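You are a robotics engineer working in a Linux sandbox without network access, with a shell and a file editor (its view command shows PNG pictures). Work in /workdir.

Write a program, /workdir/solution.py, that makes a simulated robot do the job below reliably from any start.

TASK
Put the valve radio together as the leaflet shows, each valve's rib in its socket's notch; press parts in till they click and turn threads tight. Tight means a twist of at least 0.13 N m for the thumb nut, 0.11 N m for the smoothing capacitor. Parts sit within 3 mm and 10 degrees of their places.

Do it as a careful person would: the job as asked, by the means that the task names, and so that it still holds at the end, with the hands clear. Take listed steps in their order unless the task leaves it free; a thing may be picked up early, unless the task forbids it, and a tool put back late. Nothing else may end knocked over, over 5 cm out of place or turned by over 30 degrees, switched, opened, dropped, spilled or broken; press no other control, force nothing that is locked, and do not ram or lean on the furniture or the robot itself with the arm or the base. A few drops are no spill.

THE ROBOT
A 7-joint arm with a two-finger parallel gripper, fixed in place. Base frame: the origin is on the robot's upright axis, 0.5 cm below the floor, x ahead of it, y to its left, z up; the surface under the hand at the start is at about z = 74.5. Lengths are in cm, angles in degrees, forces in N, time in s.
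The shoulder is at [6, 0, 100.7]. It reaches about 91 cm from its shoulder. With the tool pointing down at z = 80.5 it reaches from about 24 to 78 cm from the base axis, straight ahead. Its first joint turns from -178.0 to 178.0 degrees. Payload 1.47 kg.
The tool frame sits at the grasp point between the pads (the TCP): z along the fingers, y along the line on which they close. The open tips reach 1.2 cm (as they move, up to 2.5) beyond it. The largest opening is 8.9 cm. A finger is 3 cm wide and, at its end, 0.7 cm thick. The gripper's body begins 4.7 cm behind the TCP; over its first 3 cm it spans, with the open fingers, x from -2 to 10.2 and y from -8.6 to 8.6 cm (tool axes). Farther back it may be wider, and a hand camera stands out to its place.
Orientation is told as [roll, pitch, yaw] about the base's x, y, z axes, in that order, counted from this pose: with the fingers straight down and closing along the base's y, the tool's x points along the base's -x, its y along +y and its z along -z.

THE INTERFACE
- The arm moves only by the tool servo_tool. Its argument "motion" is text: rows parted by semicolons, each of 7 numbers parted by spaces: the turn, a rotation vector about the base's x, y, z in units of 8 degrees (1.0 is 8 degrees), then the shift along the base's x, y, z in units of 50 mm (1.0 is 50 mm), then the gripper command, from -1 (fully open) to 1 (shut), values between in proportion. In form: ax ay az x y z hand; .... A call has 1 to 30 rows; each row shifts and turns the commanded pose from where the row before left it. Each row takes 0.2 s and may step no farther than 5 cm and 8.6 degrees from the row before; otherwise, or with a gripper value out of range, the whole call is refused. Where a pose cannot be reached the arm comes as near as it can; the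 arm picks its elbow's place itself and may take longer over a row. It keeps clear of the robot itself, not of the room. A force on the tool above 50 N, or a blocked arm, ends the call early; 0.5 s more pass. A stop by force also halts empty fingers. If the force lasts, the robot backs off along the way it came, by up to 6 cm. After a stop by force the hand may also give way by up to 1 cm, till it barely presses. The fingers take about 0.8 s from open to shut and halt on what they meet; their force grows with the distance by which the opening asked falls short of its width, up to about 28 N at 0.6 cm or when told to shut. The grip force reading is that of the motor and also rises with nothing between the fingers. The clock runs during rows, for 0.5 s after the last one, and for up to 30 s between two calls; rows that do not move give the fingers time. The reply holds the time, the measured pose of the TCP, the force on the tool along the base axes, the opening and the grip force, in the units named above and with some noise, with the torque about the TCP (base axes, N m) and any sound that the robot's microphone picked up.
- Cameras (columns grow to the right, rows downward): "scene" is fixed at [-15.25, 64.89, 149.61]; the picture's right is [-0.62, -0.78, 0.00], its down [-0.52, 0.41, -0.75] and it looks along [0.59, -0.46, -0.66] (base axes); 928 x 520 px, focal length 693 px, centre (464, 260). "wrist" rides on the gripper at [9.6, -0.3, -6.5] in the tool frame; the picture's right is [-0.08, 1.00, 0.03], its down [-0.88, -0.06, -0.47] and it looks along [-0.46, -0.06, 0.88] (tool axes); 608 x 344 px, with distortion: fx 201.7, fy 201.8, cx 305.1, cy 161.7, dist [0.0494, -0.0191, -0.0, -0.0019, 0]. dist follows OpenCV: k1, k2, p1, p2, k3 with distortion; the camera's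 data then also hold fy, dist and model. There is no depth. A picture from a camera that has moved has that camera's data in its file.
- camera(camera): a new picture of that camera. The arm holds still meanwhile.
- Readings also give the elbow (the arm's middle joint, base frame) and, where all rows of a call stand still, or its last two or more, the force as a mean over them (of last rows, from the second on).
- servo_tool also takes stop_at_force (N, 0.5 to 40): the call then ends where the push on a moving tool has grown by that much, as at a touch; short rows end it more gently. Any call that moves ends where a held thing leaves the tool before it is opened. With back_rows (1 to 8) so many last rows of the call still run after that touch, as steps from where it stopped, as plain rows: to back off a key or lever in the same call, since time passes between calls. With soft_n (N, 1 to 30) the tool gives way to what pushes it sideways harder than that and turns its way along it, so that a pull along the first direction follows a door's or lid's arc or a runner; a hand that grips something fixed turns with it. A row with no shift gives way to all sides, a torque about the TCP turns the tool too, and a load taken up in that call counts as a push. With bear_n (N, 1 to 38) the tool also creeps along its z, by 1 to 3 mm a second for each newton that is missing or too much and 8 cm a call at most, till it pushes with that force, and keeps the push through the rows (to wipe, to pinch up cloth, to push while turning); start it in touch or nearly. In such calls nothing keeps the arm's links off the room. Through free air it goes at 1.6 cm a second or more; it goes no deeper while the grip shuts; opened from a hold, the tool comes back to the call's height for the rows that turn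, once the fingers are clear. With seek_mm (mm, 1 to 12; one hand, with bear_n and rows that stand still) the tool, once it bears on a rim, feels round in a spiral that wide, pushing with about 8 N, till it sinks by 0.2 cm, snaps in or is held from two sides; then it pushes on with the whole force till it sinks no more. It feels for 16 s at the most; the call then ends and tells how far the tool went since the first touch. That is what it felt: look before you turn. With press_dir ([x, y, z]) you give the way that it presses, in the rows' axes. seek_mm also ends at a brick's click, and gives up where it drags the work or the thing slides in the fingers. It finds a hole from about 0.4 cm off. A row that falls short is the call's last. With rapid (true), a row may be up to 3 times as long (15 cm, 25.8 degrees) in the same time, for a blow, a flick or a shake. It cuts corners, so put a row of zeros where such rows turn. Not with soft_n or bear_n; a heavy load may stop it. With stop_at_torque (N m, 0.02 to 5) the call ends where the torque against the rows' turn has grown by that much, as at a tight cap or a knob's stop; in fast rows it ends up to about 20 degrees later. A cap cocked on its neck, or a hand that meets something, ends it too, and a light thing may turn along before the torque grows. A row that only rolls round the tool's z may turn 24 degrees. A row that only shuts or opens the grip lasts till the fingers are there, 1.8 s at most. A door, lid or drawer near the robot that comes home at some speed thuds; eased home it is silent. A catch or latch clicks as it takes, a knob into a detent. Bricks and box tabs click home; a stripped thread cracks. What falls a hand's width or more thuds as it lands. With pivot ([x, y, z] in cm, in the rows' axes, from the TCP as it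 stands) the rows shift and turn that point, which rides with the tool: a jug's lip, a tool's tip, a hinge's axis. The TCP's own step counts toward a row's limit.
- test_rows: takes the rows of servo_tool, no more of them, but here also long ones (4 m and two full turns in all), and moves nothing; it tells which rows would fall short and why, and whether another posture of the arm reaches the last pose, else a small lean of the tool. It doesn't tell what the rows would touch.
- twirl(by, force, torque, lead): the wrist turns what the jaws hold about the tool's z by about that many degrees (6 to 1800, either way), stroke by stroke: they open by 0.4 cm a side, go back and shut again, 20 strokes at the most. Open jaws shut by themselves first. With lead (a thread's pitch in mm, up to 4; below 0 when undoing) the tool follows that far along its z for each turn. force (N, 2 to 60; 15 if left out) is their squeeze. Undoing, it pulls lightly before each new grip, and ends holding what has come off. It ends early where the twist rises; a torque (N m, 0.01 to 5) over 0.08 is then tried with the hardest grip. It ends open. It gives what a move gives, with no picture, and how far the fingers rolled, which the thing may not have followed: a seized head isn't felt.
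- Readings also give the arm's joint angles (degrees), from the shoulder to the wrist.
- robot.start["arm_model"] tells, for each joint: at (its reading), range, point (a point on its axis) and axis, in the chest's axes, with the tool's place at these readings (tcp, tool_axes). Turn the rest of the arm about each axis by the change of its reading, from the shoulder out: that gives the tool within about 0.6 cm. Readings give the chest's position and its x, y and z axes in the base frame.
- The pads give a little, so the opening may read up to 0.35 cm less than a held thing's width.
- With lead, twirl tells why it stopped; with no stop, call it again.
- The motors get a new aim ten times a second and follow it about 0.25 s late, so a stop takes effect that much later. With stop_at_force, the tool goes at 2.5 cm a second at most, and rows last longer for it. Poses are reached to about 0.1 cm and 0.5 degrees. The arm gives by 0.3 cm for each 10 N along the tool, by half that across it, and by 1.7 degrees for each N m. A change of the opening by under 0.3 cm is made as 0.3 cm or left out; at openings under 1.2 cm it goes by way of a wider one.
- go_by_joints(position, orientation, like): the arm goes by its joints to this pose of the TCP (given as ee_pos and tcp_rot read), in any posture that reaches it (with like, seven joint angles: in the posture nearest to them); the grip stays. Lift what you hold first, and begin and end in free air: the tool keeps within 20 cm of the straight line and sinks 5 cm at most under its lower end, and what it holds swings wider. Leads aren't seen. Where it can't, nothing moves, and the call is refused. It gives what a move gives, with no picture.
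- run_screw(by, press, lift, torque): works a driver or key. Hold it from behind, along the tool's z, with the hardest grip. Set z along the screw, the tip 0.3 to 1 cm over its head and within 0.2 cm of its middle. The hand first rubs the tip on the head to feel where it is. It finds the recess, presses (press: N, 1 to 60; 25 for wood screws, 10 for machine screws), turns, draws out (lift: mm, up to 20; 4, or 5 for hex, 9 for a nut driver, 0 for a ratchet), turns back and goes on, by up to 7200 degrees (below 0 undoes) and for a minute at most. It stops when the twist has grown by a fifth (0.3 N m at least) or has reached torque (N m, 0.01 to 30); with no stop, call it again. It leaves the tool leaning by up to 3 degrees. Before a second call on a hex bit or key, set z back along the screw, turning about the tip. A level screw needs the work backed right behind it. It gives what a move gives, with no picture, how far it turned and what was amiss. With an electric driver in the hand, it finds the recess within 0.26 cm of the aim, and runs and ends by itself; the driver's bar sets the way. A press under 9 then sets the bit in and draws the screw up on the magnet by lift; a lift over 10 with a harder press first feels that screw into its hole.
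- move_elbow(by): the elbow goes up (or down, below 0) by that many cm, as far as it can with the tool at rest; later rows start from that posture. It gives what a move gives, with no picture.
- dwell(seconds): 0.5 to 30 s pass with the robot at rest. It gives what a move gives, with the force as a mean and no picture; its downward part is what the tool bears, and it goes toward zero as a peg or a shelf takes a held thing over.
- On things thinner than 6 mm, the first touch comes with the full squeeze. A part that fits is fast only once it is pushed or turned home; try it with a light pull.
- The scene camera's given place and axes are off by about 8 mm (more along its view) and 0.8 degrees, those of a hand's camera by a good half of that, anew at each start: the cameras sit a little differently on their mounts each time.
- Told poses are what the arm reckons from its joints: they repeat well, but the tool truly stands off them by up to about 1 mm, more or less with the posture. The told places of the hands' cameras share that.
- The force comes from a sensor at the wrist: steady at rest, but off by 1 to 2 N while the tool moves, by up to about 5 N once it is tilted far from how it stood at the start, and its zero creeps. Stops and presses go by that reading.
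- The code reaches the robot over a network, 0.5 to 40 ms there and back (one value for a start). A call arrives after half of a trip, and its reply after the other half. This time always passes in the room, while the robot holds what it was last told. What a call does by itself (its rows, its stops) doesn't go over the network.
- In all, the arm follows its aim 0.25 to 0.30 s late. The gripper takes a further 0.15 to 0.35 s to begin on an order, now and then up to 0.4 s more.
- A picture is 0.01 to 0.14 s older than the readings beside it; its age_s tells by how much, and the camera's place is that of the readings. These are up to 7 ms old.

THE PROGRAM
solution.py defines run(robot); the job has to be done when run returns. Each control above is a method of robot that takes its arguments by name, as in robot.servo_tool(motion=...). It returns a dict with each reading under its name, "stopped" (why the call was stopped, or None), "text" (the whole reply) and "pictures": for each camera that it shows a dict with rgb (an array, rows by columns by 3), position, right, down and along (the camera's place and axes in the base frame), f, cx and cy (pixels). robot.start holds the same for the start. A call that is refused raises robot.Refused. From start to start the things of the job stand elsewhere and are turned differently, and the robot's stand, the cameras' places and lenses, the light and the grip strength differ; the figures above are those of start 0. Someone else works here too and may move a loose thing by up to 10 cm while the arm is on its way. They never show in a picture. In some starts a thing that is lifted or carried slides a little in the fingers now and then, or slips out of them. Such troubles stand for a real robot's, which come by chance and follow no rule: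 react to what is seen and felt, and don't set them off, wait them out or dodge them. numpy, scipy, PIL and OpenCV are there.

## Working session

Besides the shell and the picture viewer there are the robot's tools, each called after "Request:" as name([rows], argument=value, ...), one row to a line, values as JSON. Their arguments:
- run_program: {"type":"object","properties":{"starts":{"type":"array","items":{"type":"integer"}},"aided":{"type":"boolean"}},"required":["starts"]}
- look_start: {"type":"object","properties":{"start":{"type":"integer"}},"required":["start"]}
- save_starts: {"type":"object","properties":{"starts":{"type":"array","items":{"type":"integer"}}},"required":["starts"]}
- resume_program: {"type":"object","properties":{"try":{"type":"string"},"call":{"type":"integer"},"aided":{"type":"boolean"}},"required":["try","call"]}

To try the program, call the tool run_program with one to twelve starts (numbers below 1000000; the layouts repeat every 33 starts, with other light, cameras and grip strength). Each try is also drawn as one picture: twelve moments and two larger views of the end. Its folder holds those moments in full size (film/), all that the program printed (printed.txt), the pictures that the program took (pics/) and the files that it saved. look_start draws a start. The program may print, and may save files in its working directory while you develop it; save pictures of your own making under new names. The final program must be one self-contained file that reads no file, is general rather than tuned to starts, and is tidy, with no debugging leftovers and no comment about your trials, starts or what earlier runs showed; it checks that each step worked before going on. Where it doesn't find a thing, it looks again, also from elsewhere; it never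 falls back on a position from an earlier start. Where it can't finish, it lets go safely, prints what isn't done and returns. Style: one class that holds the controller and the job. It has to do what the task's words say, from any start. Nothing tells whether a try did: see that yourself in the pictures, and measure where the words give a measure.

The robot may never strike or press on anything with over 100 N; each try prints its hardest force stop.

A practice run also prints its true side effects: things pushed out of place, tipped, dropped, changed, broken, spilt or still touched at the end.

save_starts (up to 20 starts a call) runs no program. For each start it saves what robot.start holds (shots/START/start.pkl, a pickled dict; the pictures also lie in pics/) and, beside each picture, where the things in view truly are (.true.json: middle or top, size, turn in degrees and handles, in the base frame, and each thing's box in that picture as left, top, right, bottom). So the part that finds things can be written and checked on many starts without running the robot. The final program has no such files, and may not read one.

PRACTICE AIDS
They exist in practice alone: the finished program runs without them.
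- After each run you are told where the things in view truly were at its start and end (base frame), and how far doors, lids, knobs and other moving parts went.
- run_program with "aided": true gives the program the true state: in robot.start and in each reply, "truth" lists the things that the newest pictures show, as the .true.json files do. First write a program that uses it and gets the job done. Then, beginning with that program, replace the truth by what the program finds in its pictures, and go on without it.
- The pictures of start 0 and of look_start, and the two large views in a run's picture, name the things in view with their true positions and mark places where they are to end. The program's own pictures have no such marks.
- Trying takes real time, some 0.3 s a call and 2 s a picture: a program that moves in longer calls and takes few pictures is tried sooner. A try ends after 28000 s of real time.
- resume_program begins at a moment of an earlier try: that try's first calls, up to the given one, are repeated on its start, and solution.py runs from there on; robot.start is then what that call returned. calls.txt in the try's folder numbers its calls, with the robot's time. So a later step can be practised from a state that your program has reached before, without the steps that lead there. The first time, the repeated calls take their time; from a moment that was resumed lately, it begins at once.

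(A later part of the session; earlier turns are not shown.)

```bash
cd /workdir; cat runs/00[89]*/log.txt
```

```text
[9 10/7] chassis 0.76 [41.53 14.73 74.5 ] -88.0
[9 10/7] calibrate 0.74 [-0.81  0.01 -1.41  0.59  0.05  0.05  0.29 -0.03 -0.27  0.02 -0.05] [0.41 0.37 2.39 1.42 0.03 0.77 1.11 1.96 1.4  1.2  1.2 ]
[33 41/24] calibrate 0.73 [ 0.05  0.02  0.49 -0.03  0.    0.    0.25 -0.6  -0.36  0.09  0.02] [0.05 0.05 0.21 0.34 0.01 0.11 0.16 0.23 0.23 0.23 0.27]
[33 41/25] leaflet 1.24 [ 2.87 26.98  0.    1.  ]
[33 41/25] on table [0.   0.69 0.77 0.89 0.53 0.04 0.   0.   0.87 0.85 0.69 0.79 0.93 0.93 0.62 0.  ]
[66 78/46] end
[9 12/7] chassis 0.8 [34.78 35.32 74.5 ] -36.0
[9 12/7] calibrate 0.84 [-0.15 -0.21  0.46 -0.63 -0.02  0.17 -0.1   0.01  0.03  0.06 -0.22] [1.81 2.23 3.54 2.52 0.07 1.37 1.84 1.97 1.75 1.17 2.42]
[33 42/24] calibrate 0.87 [ 0.05 -0.02 -0.61 -0.11  0.    0.14 -0.41  0.57 -0.32  0.19 -0.12] [0.04 0.04 0.23 0.37 0.01 0.11 0.17 0.24 0.25 0.25 0.29]
[33 42/25] leaflet 0.97 [14.98 20.21  0.    1.  ]
[33 42/25] on table [0.   0.09 0.47 0.82 0.79 0.12 0.25 0.93 0.85 0.82 0.77 0.76 0.85 0.05 0.   0.  ]
[63 70/42] end
```

```bash
cd /workdir && ls && cat build.sh && wc -l src/* && cat src/a_geometry.py src/b_models.py
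```

```text
build.sh
dev
pics
runs
shots
solution.py
src
start0
v
#!/bin/bash
cd /workdir
if [ "$1" = final ]; then cat src/[a-y]_*.py | grep -v '#dev$' > solution.py; else cat src/[a-z]_*.py $1 > solution.py; fi
python3 -c "exec(open('/workdir/solution.py').read())"
   90 src/a_geometry.py
  130 src/b_models.py
  191 src/c_vision.py
   74 src/d_find.py
  112 src/e_arm.py
  221 src/f_motion.py
   71 src/g_survey.py
   16 src/y_job.py
   22 src/z_dev.py
  927 total
"""Assembles the valve radio in the order of its leaflet.

Things are found by matching simple solid models to the hand camera's pictures.
A part that lies on its side is stood up first, then taken from above and mounted.
Lengths are in cm, angles in degrees, poses are 4 x 4 matrices in the base frame.
"""
import itertools
from types import SimpleNamespace as Record

import cv2
import numpy as np
from scipy import ndimage
from scipy.spatial.transform import Rotation

# ---------------------------------------------------------------- geometry

X, Y, Z = np.eye(3)
DOWN = np.diag([-1.0, 1.0, -1.0, 1.0])
inv = np.linalg.inv


def norm(v):
    return np.linalg.norm(v, axis=-1)


def unit(v):
    v = np.asarray(v, float)
    return v / np.maximum(norm(v), 1e-12)[..., None]


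def wrap(angle):
    return (angle + 180) % 360 - 180


def heading(v):
    return np.degrees(np.arctan2(v[..., 1], v[..., 0]))


def lean(v):
    """The angle between a unit vector and the upright."""
    return np.degrees(np.arccos(np.clip(v[..., 2], -1, 1)))


def shift(v):
    v = np.asarray(v, float)
    pose = np.tile(np.eye(4), v.shape[:-1] + (1, 1))
    pose[..., :3, 3] = v
    return pose


def turn(axis, angle=1.0):
    """The rotation(s) by the rotation vector axis * angle."""
    vec = np.asarray(axis, float) * np.asarray(angle, float)[..., None]
    pose = shift(0 * vec)
    matrices = Rotation.from_rotvec(vec.reshape(-1, 3), degrees=True).as_matrix()
    pose[..., :3, :3] = matrices.reshape(vec.shape + (3,))
    return pose


def grow(scale):
    return np.diag([scale, scale, scale, 1.0])


def apply(pose, points):
    return np.asarray(points) @ pose[:3, :3].T + pose[:3, 3]


def turn_between(a, b):
    """The rotation vector(s), in base axes, from pose a to pose b."""
    change = b[..., :3, :3] @ np.swapaxes(a[..., :3, :3], -1, -2)
    return Rotation.from_matrix(change).as_rotvec(degrees=True)


def turned(pose, axis, angle=1.0, about=None):
    """The pose turned round a base axis through a point (its own origin by default)."""
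    about = pose[..., :3, 3] if about is None else np.asarray(about)
    return shift(about) @ turn(axis, angle) @ shift(-about) @ pose


def blend(a, b, share):
    share = np.asarray(share, float)
    way = (b[..., :3, 3] - a[..., :3, 3]) * share[..., None]
    return shift(way) @ turned(a, turn_between(a, b), share)


def combos(*choices):
    """All combinations of the choices, as one array per choice."""
    return np.array(list(itertools.product(*choices)), float).T


# ---------------------------------------------------------------- models of the kit

# Typical colour of each material under white light, and how much its brightness varies.
PAINTS = {
    "table": ((190, 185, 170), 0.20),
    "deck": ((120, 120, 120), 0.25),
    "black": ((25, 25, 25), 0.50),
    "brown": ((35, 22, 20), 0.50),
    "white": ((210, 210, 210), 0.15),
    "slate": ((100, 103, 115), 0.20),
    "grey": ((95, 100, 105), 0.25),
    "red": ((160, 40, 35), 0.25),
    "gold": ((160, 125, 45), 0.35),
    "brass": ((140, 105, 45), 0.35),
    "copper": ((165, 90, 35), 0.35),
    "blue": ((45, 80, 150), 0.25),
    "green": ((40, 90, 50), 0.30),
    "cream": ((205, 200, 180), 0.20),
    "steel": ((170, 170, 170), 0.30),
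    "glass": ((175, 175, 168), 0.20),
    "wood": ((175, 140, 95), 0.20),
    "finger": ((15, 15, 15), 0.50),
}
PAINT = {name: number for number, name in enumerate(PAINTS)}


def lathe(paint, *profile, at=(0, 0)):
    """A surface of revolution through points (radius, height)."""
    return [("cone", PAINT[paint], (*at, *a, *b)) for a, b in zip(profile, profile[1:])]


def rod(paint, radius, low, high, at=(0, 0)):
    return lathe(paint, (0, low), (radius, low), (radius, high), (0, high), at=at)


def spot(paint, radius, height, at=(0, 0)):
    return lathe(paint, (radius, height + 0.015), (0, height + 0.015), at=at)


def brick(paint, length, width, low, high, at=(0, 0)):
    return [("box", PAINT[paint], (*at, (low + high) / 2, length / 2, width / 2, (high - low) / 2))]


def solid(pieces, spacing=0.2):
    """A model made of pieces, with sample points and tangents along its creases."""
    model = Record(spacing=spacing)
    for form in ("cone", "box"):
        chosen = [piece for piece in pieces if piece[0] == form]
        setattr(model, form, np.array([piece[2] for piece in chosen], float).reshape(-1, 6))
        setattr(model, form + "_paint", np.array([piece[1] for piece in chosen], int))
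    points, tangents = [], []
    rims = np.concatenate([model.cone[:, :4], model.cone[:, [0, 1, 4, 5]]])
    for x, y, radius, z in np.unique(rims[rims[:, 2] > 0], axis=0):
        spin = turn(Z, np.linspace(0, 360, int(6.3 * radius / spacing) + 4, endpoint=False))
        points.append(spin[:, :3, 0] * radius + (x, y, z))
        tangents.append(spin[:, :3, 1])
    for box, axis, u, v in itertools.product(model.box, range(3), (-1, 1), (-1, 1)):
        along = np.linspace(-1, 1, int(2 * box[3 + axis] / spacing) + 2)[1:-1]
        corner = np.roll(np.c_[along, 0 * along + u, 0 * along + v], axis, 1)
        points.append(box[:3] + corner * box[3:])
        tangents.append(0 * corner + np.eye(3)[axis])
    model.points, model.tangents = np.concatenate(points), np.concatenate(tangents)
    model.low, model.high = model.points.min(0), model.points.max(0)
    model.middle = (model.low + model.high) / 2
    model.cone[model.cone[:, 3] == model.cone[:, 5], 5] += 0.005
    return model


DECK = 4.0
SOCKETS = [("grey", (-14.6, 6.8)), ("grey", (-8.2, 6.8)), ("red", (-1.8, 6.8)),
           ("gold", (4.6, 6.8)), ("clear", (13.4, 0.0))]
FRAMES = [(-11.4, 0.5), (-5.0, 0.5)]
BOSS, SELECTOR, FUSE_CLIP = (1.4, 0.5), (7.0, 0.5), (13.5, -6.6)
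POSTS = [(-15.6, -6.2), (7.6, -6.2)]
SPINDLES = [(-10.8, -6.2), (2.8, -6.2)]
LAMPS = [(-6.2, -6.2), (-1.8, -6.2)]
TRANSFORMER = (13.8, 6.8)


def chassis_model():
    pieces = brick("deck", 36, 20, 0, DECK)
    pieces += brick("black", 5.96, 3.34, DECK, 9.37, TRANSFORMER)
    pieces += brick("black", 3.4, 5.15, 5.05, 8.35, TRANSFORMER)
    for kind, (x, y) in SOCKETS:
        pieces += spot({"grey": "slate", "clear": "black"}.get(kind, kind), 2.4, DECK, (x, y))
        pieces += lathe("brown", (1.68, DECK), (1.68, 5.16), (1.33, 5.1), (1.3, DECK), at=(x, y))
        pieces += brick("white", 0.47, 1.42, DECK, DECK + 0.03, (x, y - 2.39))
    for x, y in FRAMES:
        for side in (-1.275, 1.275):
            pieces += brick("brown", 3, 0.45, DECK, 4.82, (x, y + side))
            pieces += brick("brown", 0.45, 3, DECK, 4.82, (x + side, y))
    pieces += lathe("brown", (1.3, DECK), (1.3, 4.97), (0.84, 4.9), (0.85, DECK), at=BOSS)
    pieces += rod("brown", 1.38, DECK, 4.9, SELECTOR)
    pieces += brick("brown", 4.8, 1.8, DECK, 4.33, FUSE_CLIP)
    for side in (-1.4, 1.4):
        pieces += brick("brass", 0.6, 1.6, 4.33, 5.1, (FUSE_CLIP[0] + side, FUSE_CLIP[1]))
    for post, spindle, lamp in zip(POSTS, SPINDLES, LAMPS):
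        pieces += rod("brass", 0.585, DECK, 7.4, post) + rod("steel", 0.23, 7.4, 8.8, post)
        pieces += rod("steel", 1.1, DECK, 5.4, spindle) + rod("brass", 0.3, 5.4, 9.3, spindle)
        pieces += rod("brass", 0.59, DECK, 5, lamp) + rod("white", 0.63, 5.1, 6.15, lamp)
    return solid(pieces, 0.55)


def valve_model(paint, *bulb):
    pieces = lathe("black", (0, 0), (1.2, 0), (1.2, 2.2), (0, 2.2))
    pieces += brick("white", 0.4, 0.4, 0.02, 2.18, (0, -1.39))
    return solid(pieces + lathe(paint, (1.2, 2.2), *bulb))


MODELS = {
    "chassis": chassis_model(),
    "leaflet": solid(brick("white", 46, 32, -0.5, 0.3, (0, 16)), 2),
    "grey": valve_model("grey", (1.28, 3.1), (1.33, 4.5), (1.1, 5.2), (0.55, 5.7), (0, 5.8)),
    "red": valve_model("red", (1.46, 3.1), (1.5, 5.5), (1.09, 6.43), (0.45, 6.77), (0, 6.8)),
    "gold": valve_model("gold", (1.6, 3.27), (1.65, 6.3), (1.29, 7.15), (0.5, 7.55), (0, 7.6)),
    "clear": valve_model("glass", (1.7, 4.2), (1.8, 5.6), (1.25, 7.8), (0.8, 8.4), (0, 8.6)),
    "shield": solid(rod("steel", 1.88, 0, 6.6) + spot("black", 0.89, 6.6)),
    "can": solid(brick("brown", 2, 2, 0, 0.8) + brick("copper", 2.92, 2.92, 0.82, 5.98)),
    "capacitor": solid(rod("steel", 0.8, 0, 0.9) + spot("steel", 1.2, 6.7)
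                       + lathe("blue", (0, 0.9), (1.4, 0.9), (1.4, 6.5), (1.2, 6.7))),
    "plug": solid(rod("brass", 0.19, 0, 0.85, (-0.75, 0)) + rod("brass", 0.19, 0, 0.85, (0.75, 0))
                  + rod("green", 1.3, 0.85, 1.75) + brick("green", 2.15, 1.12, 1.75, 3.2), 0.15),
    "fuse": solid(rod("steel", 0.5, -1.8, -1) + lathe("white", (0.48, -1), (0.48, 1))
                  + rod("steel", 0.5, 1, 1.8), 0.15),
    "nut": solid(rod("brass", 0.98, 0, 1.2) + spot("black", 0.23, 1.2), 0.12),
    "knob": solid(lathe("cream", (0, 0), (1.4, 0), (1.4, 1.6), (1.15, 1.9), (0, 1.9))
                  + spot("brass", 0.7, 1.9), 0.15),
}
```

```bash
cd /workdir && cat src/c_vision.py src/d_find.py src/e_arm.py
```

```text
# ---------------------------------------------------------------- seeing

def project(lens, points):
    """The pixels of points given in the camera's frame."""
    k1, k2, p1, p2, k3 = lens.dist
    depth = np.maximum(points[..., 2], 1e-3)
    x, y = points[..., 0] / depth, points[..., 1] / depth
    r = x * x + y * y
    held = np.minimum(r, lens.rim)
    gain = 1 + held * (k1 + held * (k2 + held * k3))
    near = r <= lens.rim
    u = x * gain + near * (2 * p1 * x * y + p2 * (r + 2 * x * x))
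    v = y * gain + near * (2 * p2 * x * y + p1 * (r + 2 * y * y))
    return np.stack([u, v], -1) * lens.focal + lens.centre


def lens_of(data):
    height, width = data["rgb"].shape[:2]
    lens = Record(focal=np.array([data["f"], data.get("fy", data["f"])]),
                  centre=np.array([data["cx"], data["cy"]]), size=np.array([width, height]),
                  dist=np.array(data.get("dist", np.zeros(5))))
    radius = np.linspace(0, 3, 300)
    bent = radius * np.polyval([*lens.dist[[4, 1, 0]], 1], radius ** 2)
    lens.rim = radius[np.cumprod(np.gradient(bent, radius) > 0.6) > 0][-1] ** 2
    pixels = np.stack(np.meshgrid(np.arange(1.5, width, 4), np.arange(1.5, height, 4)), -1)
    flat = (pixels - lens.centre) / lens.focal
    flat = unit(flat) * np.interp(norm(flat), np.maximum.accumulate(bent), radius)[..., None]
    lens.rays = np.dstack([flat, np.ones(flat.shape[:2])])
    return lens


def in_frame(lens, points, border=2):
    pixels = project(lens, points)
    ahead = np.hypot(points[..., 0], points[..., 1]) < points[..., 2] * np.sqrt(lens.rim)
    return ahead & np.all((pixels >= border) & (pixels <= lens.size - 1 - border), -1)


def read(image, pixels):
    """The image's values at a two-dimensional array of pixels."""
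    return cv2.remap(image, pixels.astype(np.float32), None, cv2.INTER_LINEAR,
                     borderMode=cv2.BORDER_REPLICATE)


def cone_hits(cones, origin, rays):
    x, y, r0, z0, r1, z1 = cones.T
    slope = (r1 - r0) / (z1 - z0)
    dx, dy, dz = rays.T[..., None]
    x, y, radius = origin[0] - x, origin[1] - y, r0 + slope * (origin[2] - z0)
    a = dx * dx + dy * dy - (slope * dz) ** 2
    b = x * dx + y * dy - radius * slope * dz
    with np.errstate(invalid="ignore", divide="ignore"):
        root = np.sqrt(b * b - a * (x * x + y * y - radius * radius))
        depth = np.stack([-b - root, -b + root]) / a
        z = origin[2] + depth * dz
        return np.where((depth > 0) & ((z - z0) * (z - z1) <= 0), depth, np.inf).min(0)


def box_hits(boxes, origin, rays):
    enter, leave = 0.0, np.inf
    for axis in range(3):
        rate = 1 / (rays[:, axis, None] + 1e-12)
        middle, half = (boxes[:, axis] - origin[axis]) * rate, boxes[:, 3 + axis] * np.abs(rate)
        enter, leave = np.maximum(enter, middle - half), np.minimum(leave, middle + half)
    return np.where(enter < leave, enter, np.inf)


def cast(scene, rays):
    """Depth, paint and owner of what rays meet in a scene of (model, pose in the camera)."""
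    depth = np.full(len(rays), np.inf)
    paint, owner = np.zeros(len(rays), int), np.full(len(rays), -1)
    for number, (model, pose) in enumerate(scene):
        back = inv(pose)
        origin, local = back[:3, 3], rays @ back[:3, :3].T
        hull = np.r_[model.middle, model.high - model.middle + 0.1][None]
        near = np.flatnonzero(box_hits(hull, origin, local)[:, 0] < depth)
        if len(near):
            hits = np.c_[cone_hits(model.cone, origin, local[near]),
                         box_hits(model.box, origin, local[near])]
            front = hits.min(1) < depth[near]
            near, hits = near[front], hits[front]
            depth[near], owner[near] = hits.min(1), number
            paint[near] = np.r_[model.cone_paint, model.box_paint][hits.argmin(1)]
    return depth, paint, owner


def outline(model, eye):
    """Points and tangents on a model's creases and on its silhouette from an eye point."""
    points, tangents = [model.points], [model.tangents]
    for x, y, r0, z0, r1, z1 in model.cone[np.abs(model.cone[:, 5] - model.cone[:, 3]) > 0.1]:
        away = np.hypot(eye[0] - x, eye[1] - y)
        radius = r0 + (r1 - r0) / (z1 - z0) * (eye[2] - z0)
        if abs(radius) < away:
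            share = np.linspace(0, 1, int(np.hypot(r1 - r0, z1 - z0) / model.spacing) + 3)[1:-1]
            for side in (-1, 1):
                angle = np.arctan2(eye[1] - y, eye[0] - x) + side * np.arccos(radius / away)
                out = np.array([np.cos(angle), np.sin(angle), 0])
                a, b = out * r0 + (x, y, z0), out * r1 + (x, y, z1)
                points.append(a + share[:, None] * (b - a))
                tangents.append(np.tile(unit(b - a), (len(share), 1)))
    return np.concatenate(points), np.concatenate(tangents)


def visible_edges(lens, model, pose, others, palette):
    """The model's edges that should show as a change of colour."""
    points, tangents = outline(model, inv(pose)[:3, 3])
    keep = in_frame(lens, apply(pose, points), 6)
    points, tangents = points[keep], tangents[keep] @ pose[:3, :3].T
    seen = apply(pose, points)
    pixel = unit(np.cross(seen, tangents)) * norm(seen)[:, None] / lens.focal[0]
    scene = [(model, pose)] + others
    sides = [cast(scene, seen + pixel * step) for step in (-0.06, 0.06)]
    nearest = np.minimum(sides[0][0], sides[1][0])
    before, after = sides[0][1], sides[1][1]
    keep = (np.abs(nearest - 1) * norm(seen) < 0.25) & (palette.contrast[before, after] > 1.6)
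    keep = np.flatnonzero(keep & (norm(np.cross(unit(seen), unit(tangents))) > 0.25))
    for step, paint in ((-1.2, before), (1.2, after)):
        keep = keep[cast(scene, seen[keep] + pixel[keep] * step)[1] == paint[keep]]
    seen = seen[keep]
    pixels = project(lens, seen)
    along = unit(project(lens, seen + 0.01 * tangents[keep]) - pixels)
    across = along[:, ::-1] * (1, -1)
    across *= np.sign(np.sum((project(lens, seen + pixel[keep]) - pixels) * across, 1))[:, None]
    return Record(points=points[keep], pixels=pixels, along=along, across=across,
                  before=before[keep], after=after[keep])


def find_edges(image, edges, palette, reach):
    """Looks across each expected edge for its change of colour; notes where and how clear it is."""
    steps = np.arange(-reach - 2, reach + 2.1, 0.5)
    line = edges.pixels[:, None] + edges.across[:, None] * steps[:, None]
    colours = sum(read(image, line + edges.along[:, None] * side) for side in (-1, 0, 1)) / 3
    profile = np.einsum("nsc,nc->ns", colours, palette.change[edges.before, edges.after])
    slope = ndimage.gaussian_filter1d(profile, 1.6, axis=1, order=1, mode="nearest") * 2
    left, middle, right = slope[:, 3:-5], slope[:, 4:-4], slope[:, 5:-3]
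    peaks = np.where((middle >= left) & (middle > right), np.clip(middle, 0, 0.25), 0)
    best = (np.arange(len(peaks)), (peaks * (1 - 0.5 * (steps[4:-4] / reach) ** 2)).argmax(1))
    bend = np.maximum(2 * middle[best] - left[best] - right[best], 1e-6)
    offset = steps[4:-4][best[1]] + np.clip(0.25 * (right[best] - left[best]) / bend, -0.3, 0.3)
    edges.found = edges.pixels + edges.across * offset[:, None]
    edges.weight = np.clip((peaks[best] - 0.03) / 0.08, 0, 1)


def fit_edges(pictures, model, place, others, spread, palette, reaches=(6, 3, 2)):
    """Finds the numbers x for which place(x, picture) lays the model's edges on the pictures'.

    spread tells how far each number may stray from zero; others holds, for each picture, the
    things that may hide the model. Gives x, the share of edges found and the doubt left in x.
    """
    spread = np.asarray(spread, float)
    x = np.zeros(len(spread))
    for reach in reaches:
        views = []
        for picture, scene in zip(pictures, others):
            edges = visible_edges(picture.lens, model, place(x, picture), scene, palette)
            if len(edges.points):
                find_edges(picture.image, edges, palette, reach)
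                views.append((picture, edges))
        if sum(len(edges.points) for _, edges in views) < 8:
            return Record(x=x, support=0.0, doubt=spread, views=views)
        clarity = np.concatenate([edges.weight for _, edges in views])

        def misses(values):
            return np.concatenate([
                np.sum((project(p.lens, apply(place(values, p), e.points)) - e.found) * e.across, 1)
                for p, e in views])

        miss = misses(x)
        slopes = np.array([misses(x + step) - miss for step in np.diag(spread * 1e-3)]).T * 1e3
        move = np.zeros(len(x))
        for width in np.geomspace(reach, max(0.6, reach / 4), 8):
            weight = clarity / (1 + ((miss + slopes @ move) / width) ** 2) ** 2
            stiffness = slopes.T @ (slopes * weight[:, None]) + np.eye(len(x))
            move = -np.linalg.solve(stiffness, slopes.T @ (weight * miss) + x / spread)
        x = x + move * spread
    support = np.mean(clarity * (np.abs(misses(x)) < 1.0))
    return Record(x=x, support=support, doubt=np.sqrt(np.diag(inv(stiffness))) * spread, views=views)


def palette_of(table):
    """For each pair of paints, the mix of channels that tells them apart, and how well it does."""
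    colours = np.array([table] + [colour for colour, _ in PAINTS.values()][1:], float)
    shade = colours * np.array([share for _, share in PAINTS.values()])[:, None]
    scatter = shade[:, :, None] * shade[:, None] + 8.0 ** 2 * np.eye(3) + 8.0 ** 2
    step = colours[None] - colours[:, None]
    change = np.linalg.solve(scatter[None] + scatter[:, None], step[..., None])[..., 0]
    contrast = np.sqrt(np.sum(change * step, -1))
    change /= np.maximum(contrast, 1e-3)[..., None] ** 2
    contrast[PAINT["finger"]] = contrast[:, PAINT["finger"]] = 0
    return Record(colours=colours, change=change, contrast=contrast)


def sample(picture, image, points):
    """An image's values at points of the room, and whether the picture shows those points."""
    seen = apply(inv(picture.pose), points)
    pixels = project(picture.lens, seen)
    ahead = np.hypot(seen[..., 0], seen[..., 1]) < seen[..., 2] * np.sqrt(picture.lens.rim)
    return read(image, pixels), ahead & (read(picture.open, pixels) > 0.99)


def plan_view(pictures, images, points, sharpness=8):
    """Blends the images at points of the room, favouring views from straight above."""
    total, weights = 0.0, 1e-12
    for picture, image in zip(pictures, images):
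        values, shown = sample(picture, image, points)
        weight = (shown * unit(picture.pose[:3, 3] - points)[..., 2] ** sharpness)[..., None]
        total, weights = total + values * weight, weights + weight
    return (total / weights).astype(np.float32), weights[..., 0]


def level_grid(middle, half, step, height):
    ticks = np.arange(-round(half / step), round(half / step) + 1) * step
    x, y = np.meshgrid(ticks + middle[0], ticks + middle[1])
    return np.stack([x, y, 0 * x + height], -1)


def tones(rgb):
    """Brightness and two measures of hue, which a change of light only shifts."""
    mix = np.float32([[1 / 3, 1, 0.5], [1 / 3, -1, 0.5], [1 / 3, 0, -1]])
    return np.log(np.float32(rgb) + 20) @ mix


def spot_chassis(pictures, middle, table_height, palette):
    """The rough pose of the chassis, by its pattern from above, and how well that matches."""
    step = 0.5
    x, y = np.meshgrid(np.arange(-17.5, 17.6, step), np.arange(-9.5, 9.6, step))
    rays = np.c_[x.ravel(), y.ravel(), np.full(x.size, -200.0)]
    paints = cast([(MODELS["chassis"], shift(-204 * Z) @ grow(0.975))], rays)[1].reshape(x.shape)
    pattern = cv2.GaussianBlur(tones(palette.colours[paints]), None, 1.2)
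    grid = level_grid(middle, 90, step, table_height + DECK)
    plan = cv2.GaussianBlur(tones(plan_view(pictures, [p.image for p in pictures], grid)[0]), None, 1.2)
    plan, pattern = (image - cv2.GaussianBlur(image, None, 5) for image in (plan, pattern))
    grain = np.float32(np.indices(plan.shape).sum(0) % 2) * 0.04  # keeps blank areas from matching
    centre, found = len(grid) // 2, []
    for angle in range(0, 360, 4):
        spun = cv2.warpAffine(plan, cv2.getRotationMatrix2D((centre, centre), angle, 1), None) + grain
        _, score, _, corner = cv2.minMaxLoc(cv2.matchTemplate(spun, pattern, cv2.TM_CCOEFF_NORMED))
        offset = (np.array(corner) - centre) * step + (17.5, 9.5)
        found.append((score, shift([*middle[:2], table_height]) @ turn(Z, angle) @ shift([*offset, 0])))
    return max(found, key=lambda entry: entry[0])


def spot_leaflet(pictures, chassis):
    """The leaning sheet behind the chassis: the plane on which the pictures agree best."""
    u, v = np.meshgrid(np.arange(-60.0, 61), np.arange(1.0, 31))
    sheet = np.stack([u, v, 0 * u], -1)
    greys = [cv2.GaussianBlur(tones(picture.image)[..., 0], None, 1.5) for picture in pictures]

    def judge(angle, distance):
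        pose = chassis @ shift(distance * Y) @ turn(Z, angle) @ turn(X, 60)
        prints = []
        for picture, grey in zip(pictures, greys):
            values, shown = sample(picture, grey, apply(pose, sheet))
            prints.append(np.tanh(8 * (values - cv2.GaussianBlur(values, None, 2))) * shown)
        agreement = sum(a * b for a, b in itertools.combinations(prints, 2)).mean(0)
        agreement = ndimage.gaussian_filter1d(ndimage.uniform_filter1d(agreement, 43), 2)
        return agreement.max(), angle, distance, pose @ shift(u[0, agreement.argmax()] * X)

    def best(angles, distances):
        return max(map(judge, *combos(angles, distances)), key=lambda entry: entry[0])

    _, angle, distance, _ = best(range(-44, 45, 4), np.arange(12, 48, 1.2))
    score, _, _, pose = best(angle + np.arange(-4, 5), distance + np.arange(-1.2, 1.3, 0.3))
    return score, pose


# ---------------------------------------------------------------- the arm and its room

WIDEST = 8.9


def arm_of(start):
    model, chest = start["arm_model"], shift(start["chest position"])
    chest[:3, :3] = np.transpose(start["chest axes"])
    tool = shift(model["tcp"])
    tool[:3, :3] = Rotation.from_matrix(np.transpose(model["tool_axes"])).as_matrix()
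    return Record(at=np.array(model["at"]), range=np.array(model["range"]), tool=chest @ tool,
                  points=apply(chest, model["point"]), axes=unit(model["axis"] @ chest[:3, :3].T))


def forward(arm, joints):
    """The tool's poses, and the joints' points and axes, for rows of joint angles."""
    steps = shift(arm.points) @ turn(arm.axes, joints - arm.at) @ shift(-arm.points)
    links = np.stack(list(itertools.accumulate(steps.swapaxes(0, 1), np.matmul)), 1)
    points = (links[..., :3, :3] @ arm.points[..., None])[..., 0] + links[..., :3, 3]
    return links[:, -1] @ arm.tool, points, (links[..., :3, :3] @ arm.axes[..., None])[..., 0]


def inverse(arm, poses, joints=None):
    """Joint angles with a high elbow for the tool's poses, and which of them are reached."""
    if joints is None:
        wrist = poses[:, :3, 3] - 24.7 * poses[:, :3, 2] - arm.points[0]
        joints = np.tile([0, 0, 0, 110.0, 0, 70, 0], (len(poses), 1))
        joints[:, 0] = heading(wrist)
        joints[:, 1] = np.clip((norm(wrist[:, :2]) - 42) * 1.3, -40, 45)
        joints[:, 3] -= joints[:, 1]
        rest = inv(forward(arm, joints)[0]) @ poses
        joints[:, 6] = heading(np.c_[rest[:, 0, 0] + rest[:, 1, 1], rest[:, 1, 0] - rest[:, 0, 1]])
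    joints = np.broadcast_to(joints, (len(poses), 7))
    ease = np.array([1, 1, 0.15, 1, 1, 1, 1])
    for _ in range(22):
        reached, points, axes = forward(arm, joints)
        error = np.c_[(poses - reached)[:, :3, 3] / 30, np.radians(turn_between(reached, poses))]
        rates = np.concatenate([np.cross(axes, reached[:, None, :3, 3] - points) / 30, axes], 2)
        rates *= ease[:, None]
        effort = np.linalg.solve(rates.swapaxes(1, 2) @ rates + 1e-3 * np.eye(6), error[..., None])
        step = np.degrees(rates @ effort)[..., 0] * ease
        step /= np.maximum(1, np.abs(step).max(1, keepdims=True) / 20)
        joints = np.clip(joints + step, arm.range[:, 0] + 4, arm.range[:, 1] - 4)
    return joints, (norm(error) < 2e-3) & (joints[:, 3] > 32) & (np.abs(joints[:, 6]) < 164)


def strain(joints):
    """How awkward postures are: near a joint's stop, stretched, folded or with a straight wrist."""
    elbow, twist, wrist, roll = joints[:, 3], np.abs(joints[:, 4]), joints[:, 5], np.abs(joints[:, 6])
    excess = [(50 - elbow) / 15, (elbow - 150) / 15, (twist - 110) / 30, (20 - wrist) / 30,
              (roll - 145) / 15]
    return np.clip(excess, 0, 2).sum(0)


def arm_balls(arm, joints):
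    """Balls that cover the forearm and the wrist."""
    _, points, axes = forward(arm, joints)
    wrist, flange = points[:, 5], points[:, 6]
    balls = [(wrist - axes[:, 4] * back, 6.8) for back in (5, 11, 18, 26, 34)]
    balls += [(wrist + axes[:, 5] * side, 5.5) for side in (-4, 4)]
    balls += [(flange + axes[:, 6] * out, size) for out, size in ((-9.7, 5.5), (-5.7, 5), (-1.5, 4.6))]
    return np.stack([centre for centre, _ in balls], 1), np.array([size for _, size in balls])


def tip(width):
    """How far the finger tips reach beyond the TCP at an opening."""
    return np.sqrt(5.5 ** 2 - (width / 2 - 0.9) ** 2) - 3.0


def hand_balls(width, eye):
    """Balls (x, y, z, radius) in the tool's frame that cover the hand and its camera."""
    finger = [(x, 0.35, -z, 0.36) for x in (-1.2, -0.4, 0.4, 1.2) for z in (0.3, 1.1, 1.9, 2.7)]
    finger += [(x * side, *ball) for side in (-1, 1) for x, ball in
               ((0.8, (0.7, -3.7, 0.75)), (0.8, (1.3, -4.8, 1.0)), (0.5, (2.6, -6.1, 1.3)))]
    half = [ball + (0, width / 2, tip(width), 0) for ball in np.array(finger)]
    half += [(0, 0.3 * width + 4, tip(width) - 8.3, 1.8), (0, 2.2, -6.8, 2.2), (0, 2.8, -9.5, 3)]
    case = eye + (0.6, 0, -1)
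    middle = [(0, 0, -6.8, 2.2), (0, 0, -10.5, 3.6), (0, 0, -13, 4.4), (*case, 2.9)]
    middle += [(*(case + ((3.5, 0, -14) - case) * share), 1.6) for share in (0.35, 0.6, 0.85)]
    return np.concatenate([half, np.array(half) * (1, -1, 1, 1), middle])


def hand_model(width):
    """The fingers and the palm, a little too large, as they hide things from the camera."""
    pieces, end = brick("finger", 5, 12, -14, -4.6), tip(width)
    for side in (-1, 1):
        pieces += brick("finger", 3.4, 1.4, end - 3.2, end + 0.2, (0, side * (width / 2 + 0.55)))
        pieces += brick("finger", 3.6, 2.4, end - 5, end - 2.8, (0, side * (width / 2 + 1.05)))
        pieces += brick("finger", 3.6, 4.6, -9, end - 4.4, (0, side * (width / 2 + 1.9)))
    return solid(pieces, 1)


def box_gap(offsets, half):
    out = np.abs(offsets) - half
    return norm(np.maximum(out, 0)) + np.minimum(out.max(-1), 0)


def gap_to(model, points, sizes):
    """The room between balls, given in a model's frame, and that model."""
    gaps = box_gap(points - model.middle, model.high - model.middle) - sizes
    near = gaps < 2.5
    if near.any():
        close = points[near][:, None]
        x, y, r0, z0, r1, z1 = model.cone[model.cone[:, 5] - model.cone[:, 3] > 0.05].T
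        round_ = np.stack([np.hypot(close[..., 0] - x, close[..., 1] - y),
                           close[..., 2] - (z0 + z1) / 2], -1)
        pieces = np.c_[box_gap(close - model.box[:, :3], model.box[:, 3:]),
                       box_gap(round_, np.c_[np.maximum(r0, r1), (z1 - z0) / 2])]
        gaps[near] = np.minimum(pieces.min(1) - np.broadcast_to(sizes, near.shape)[near], 2.5)
    return gaps
```

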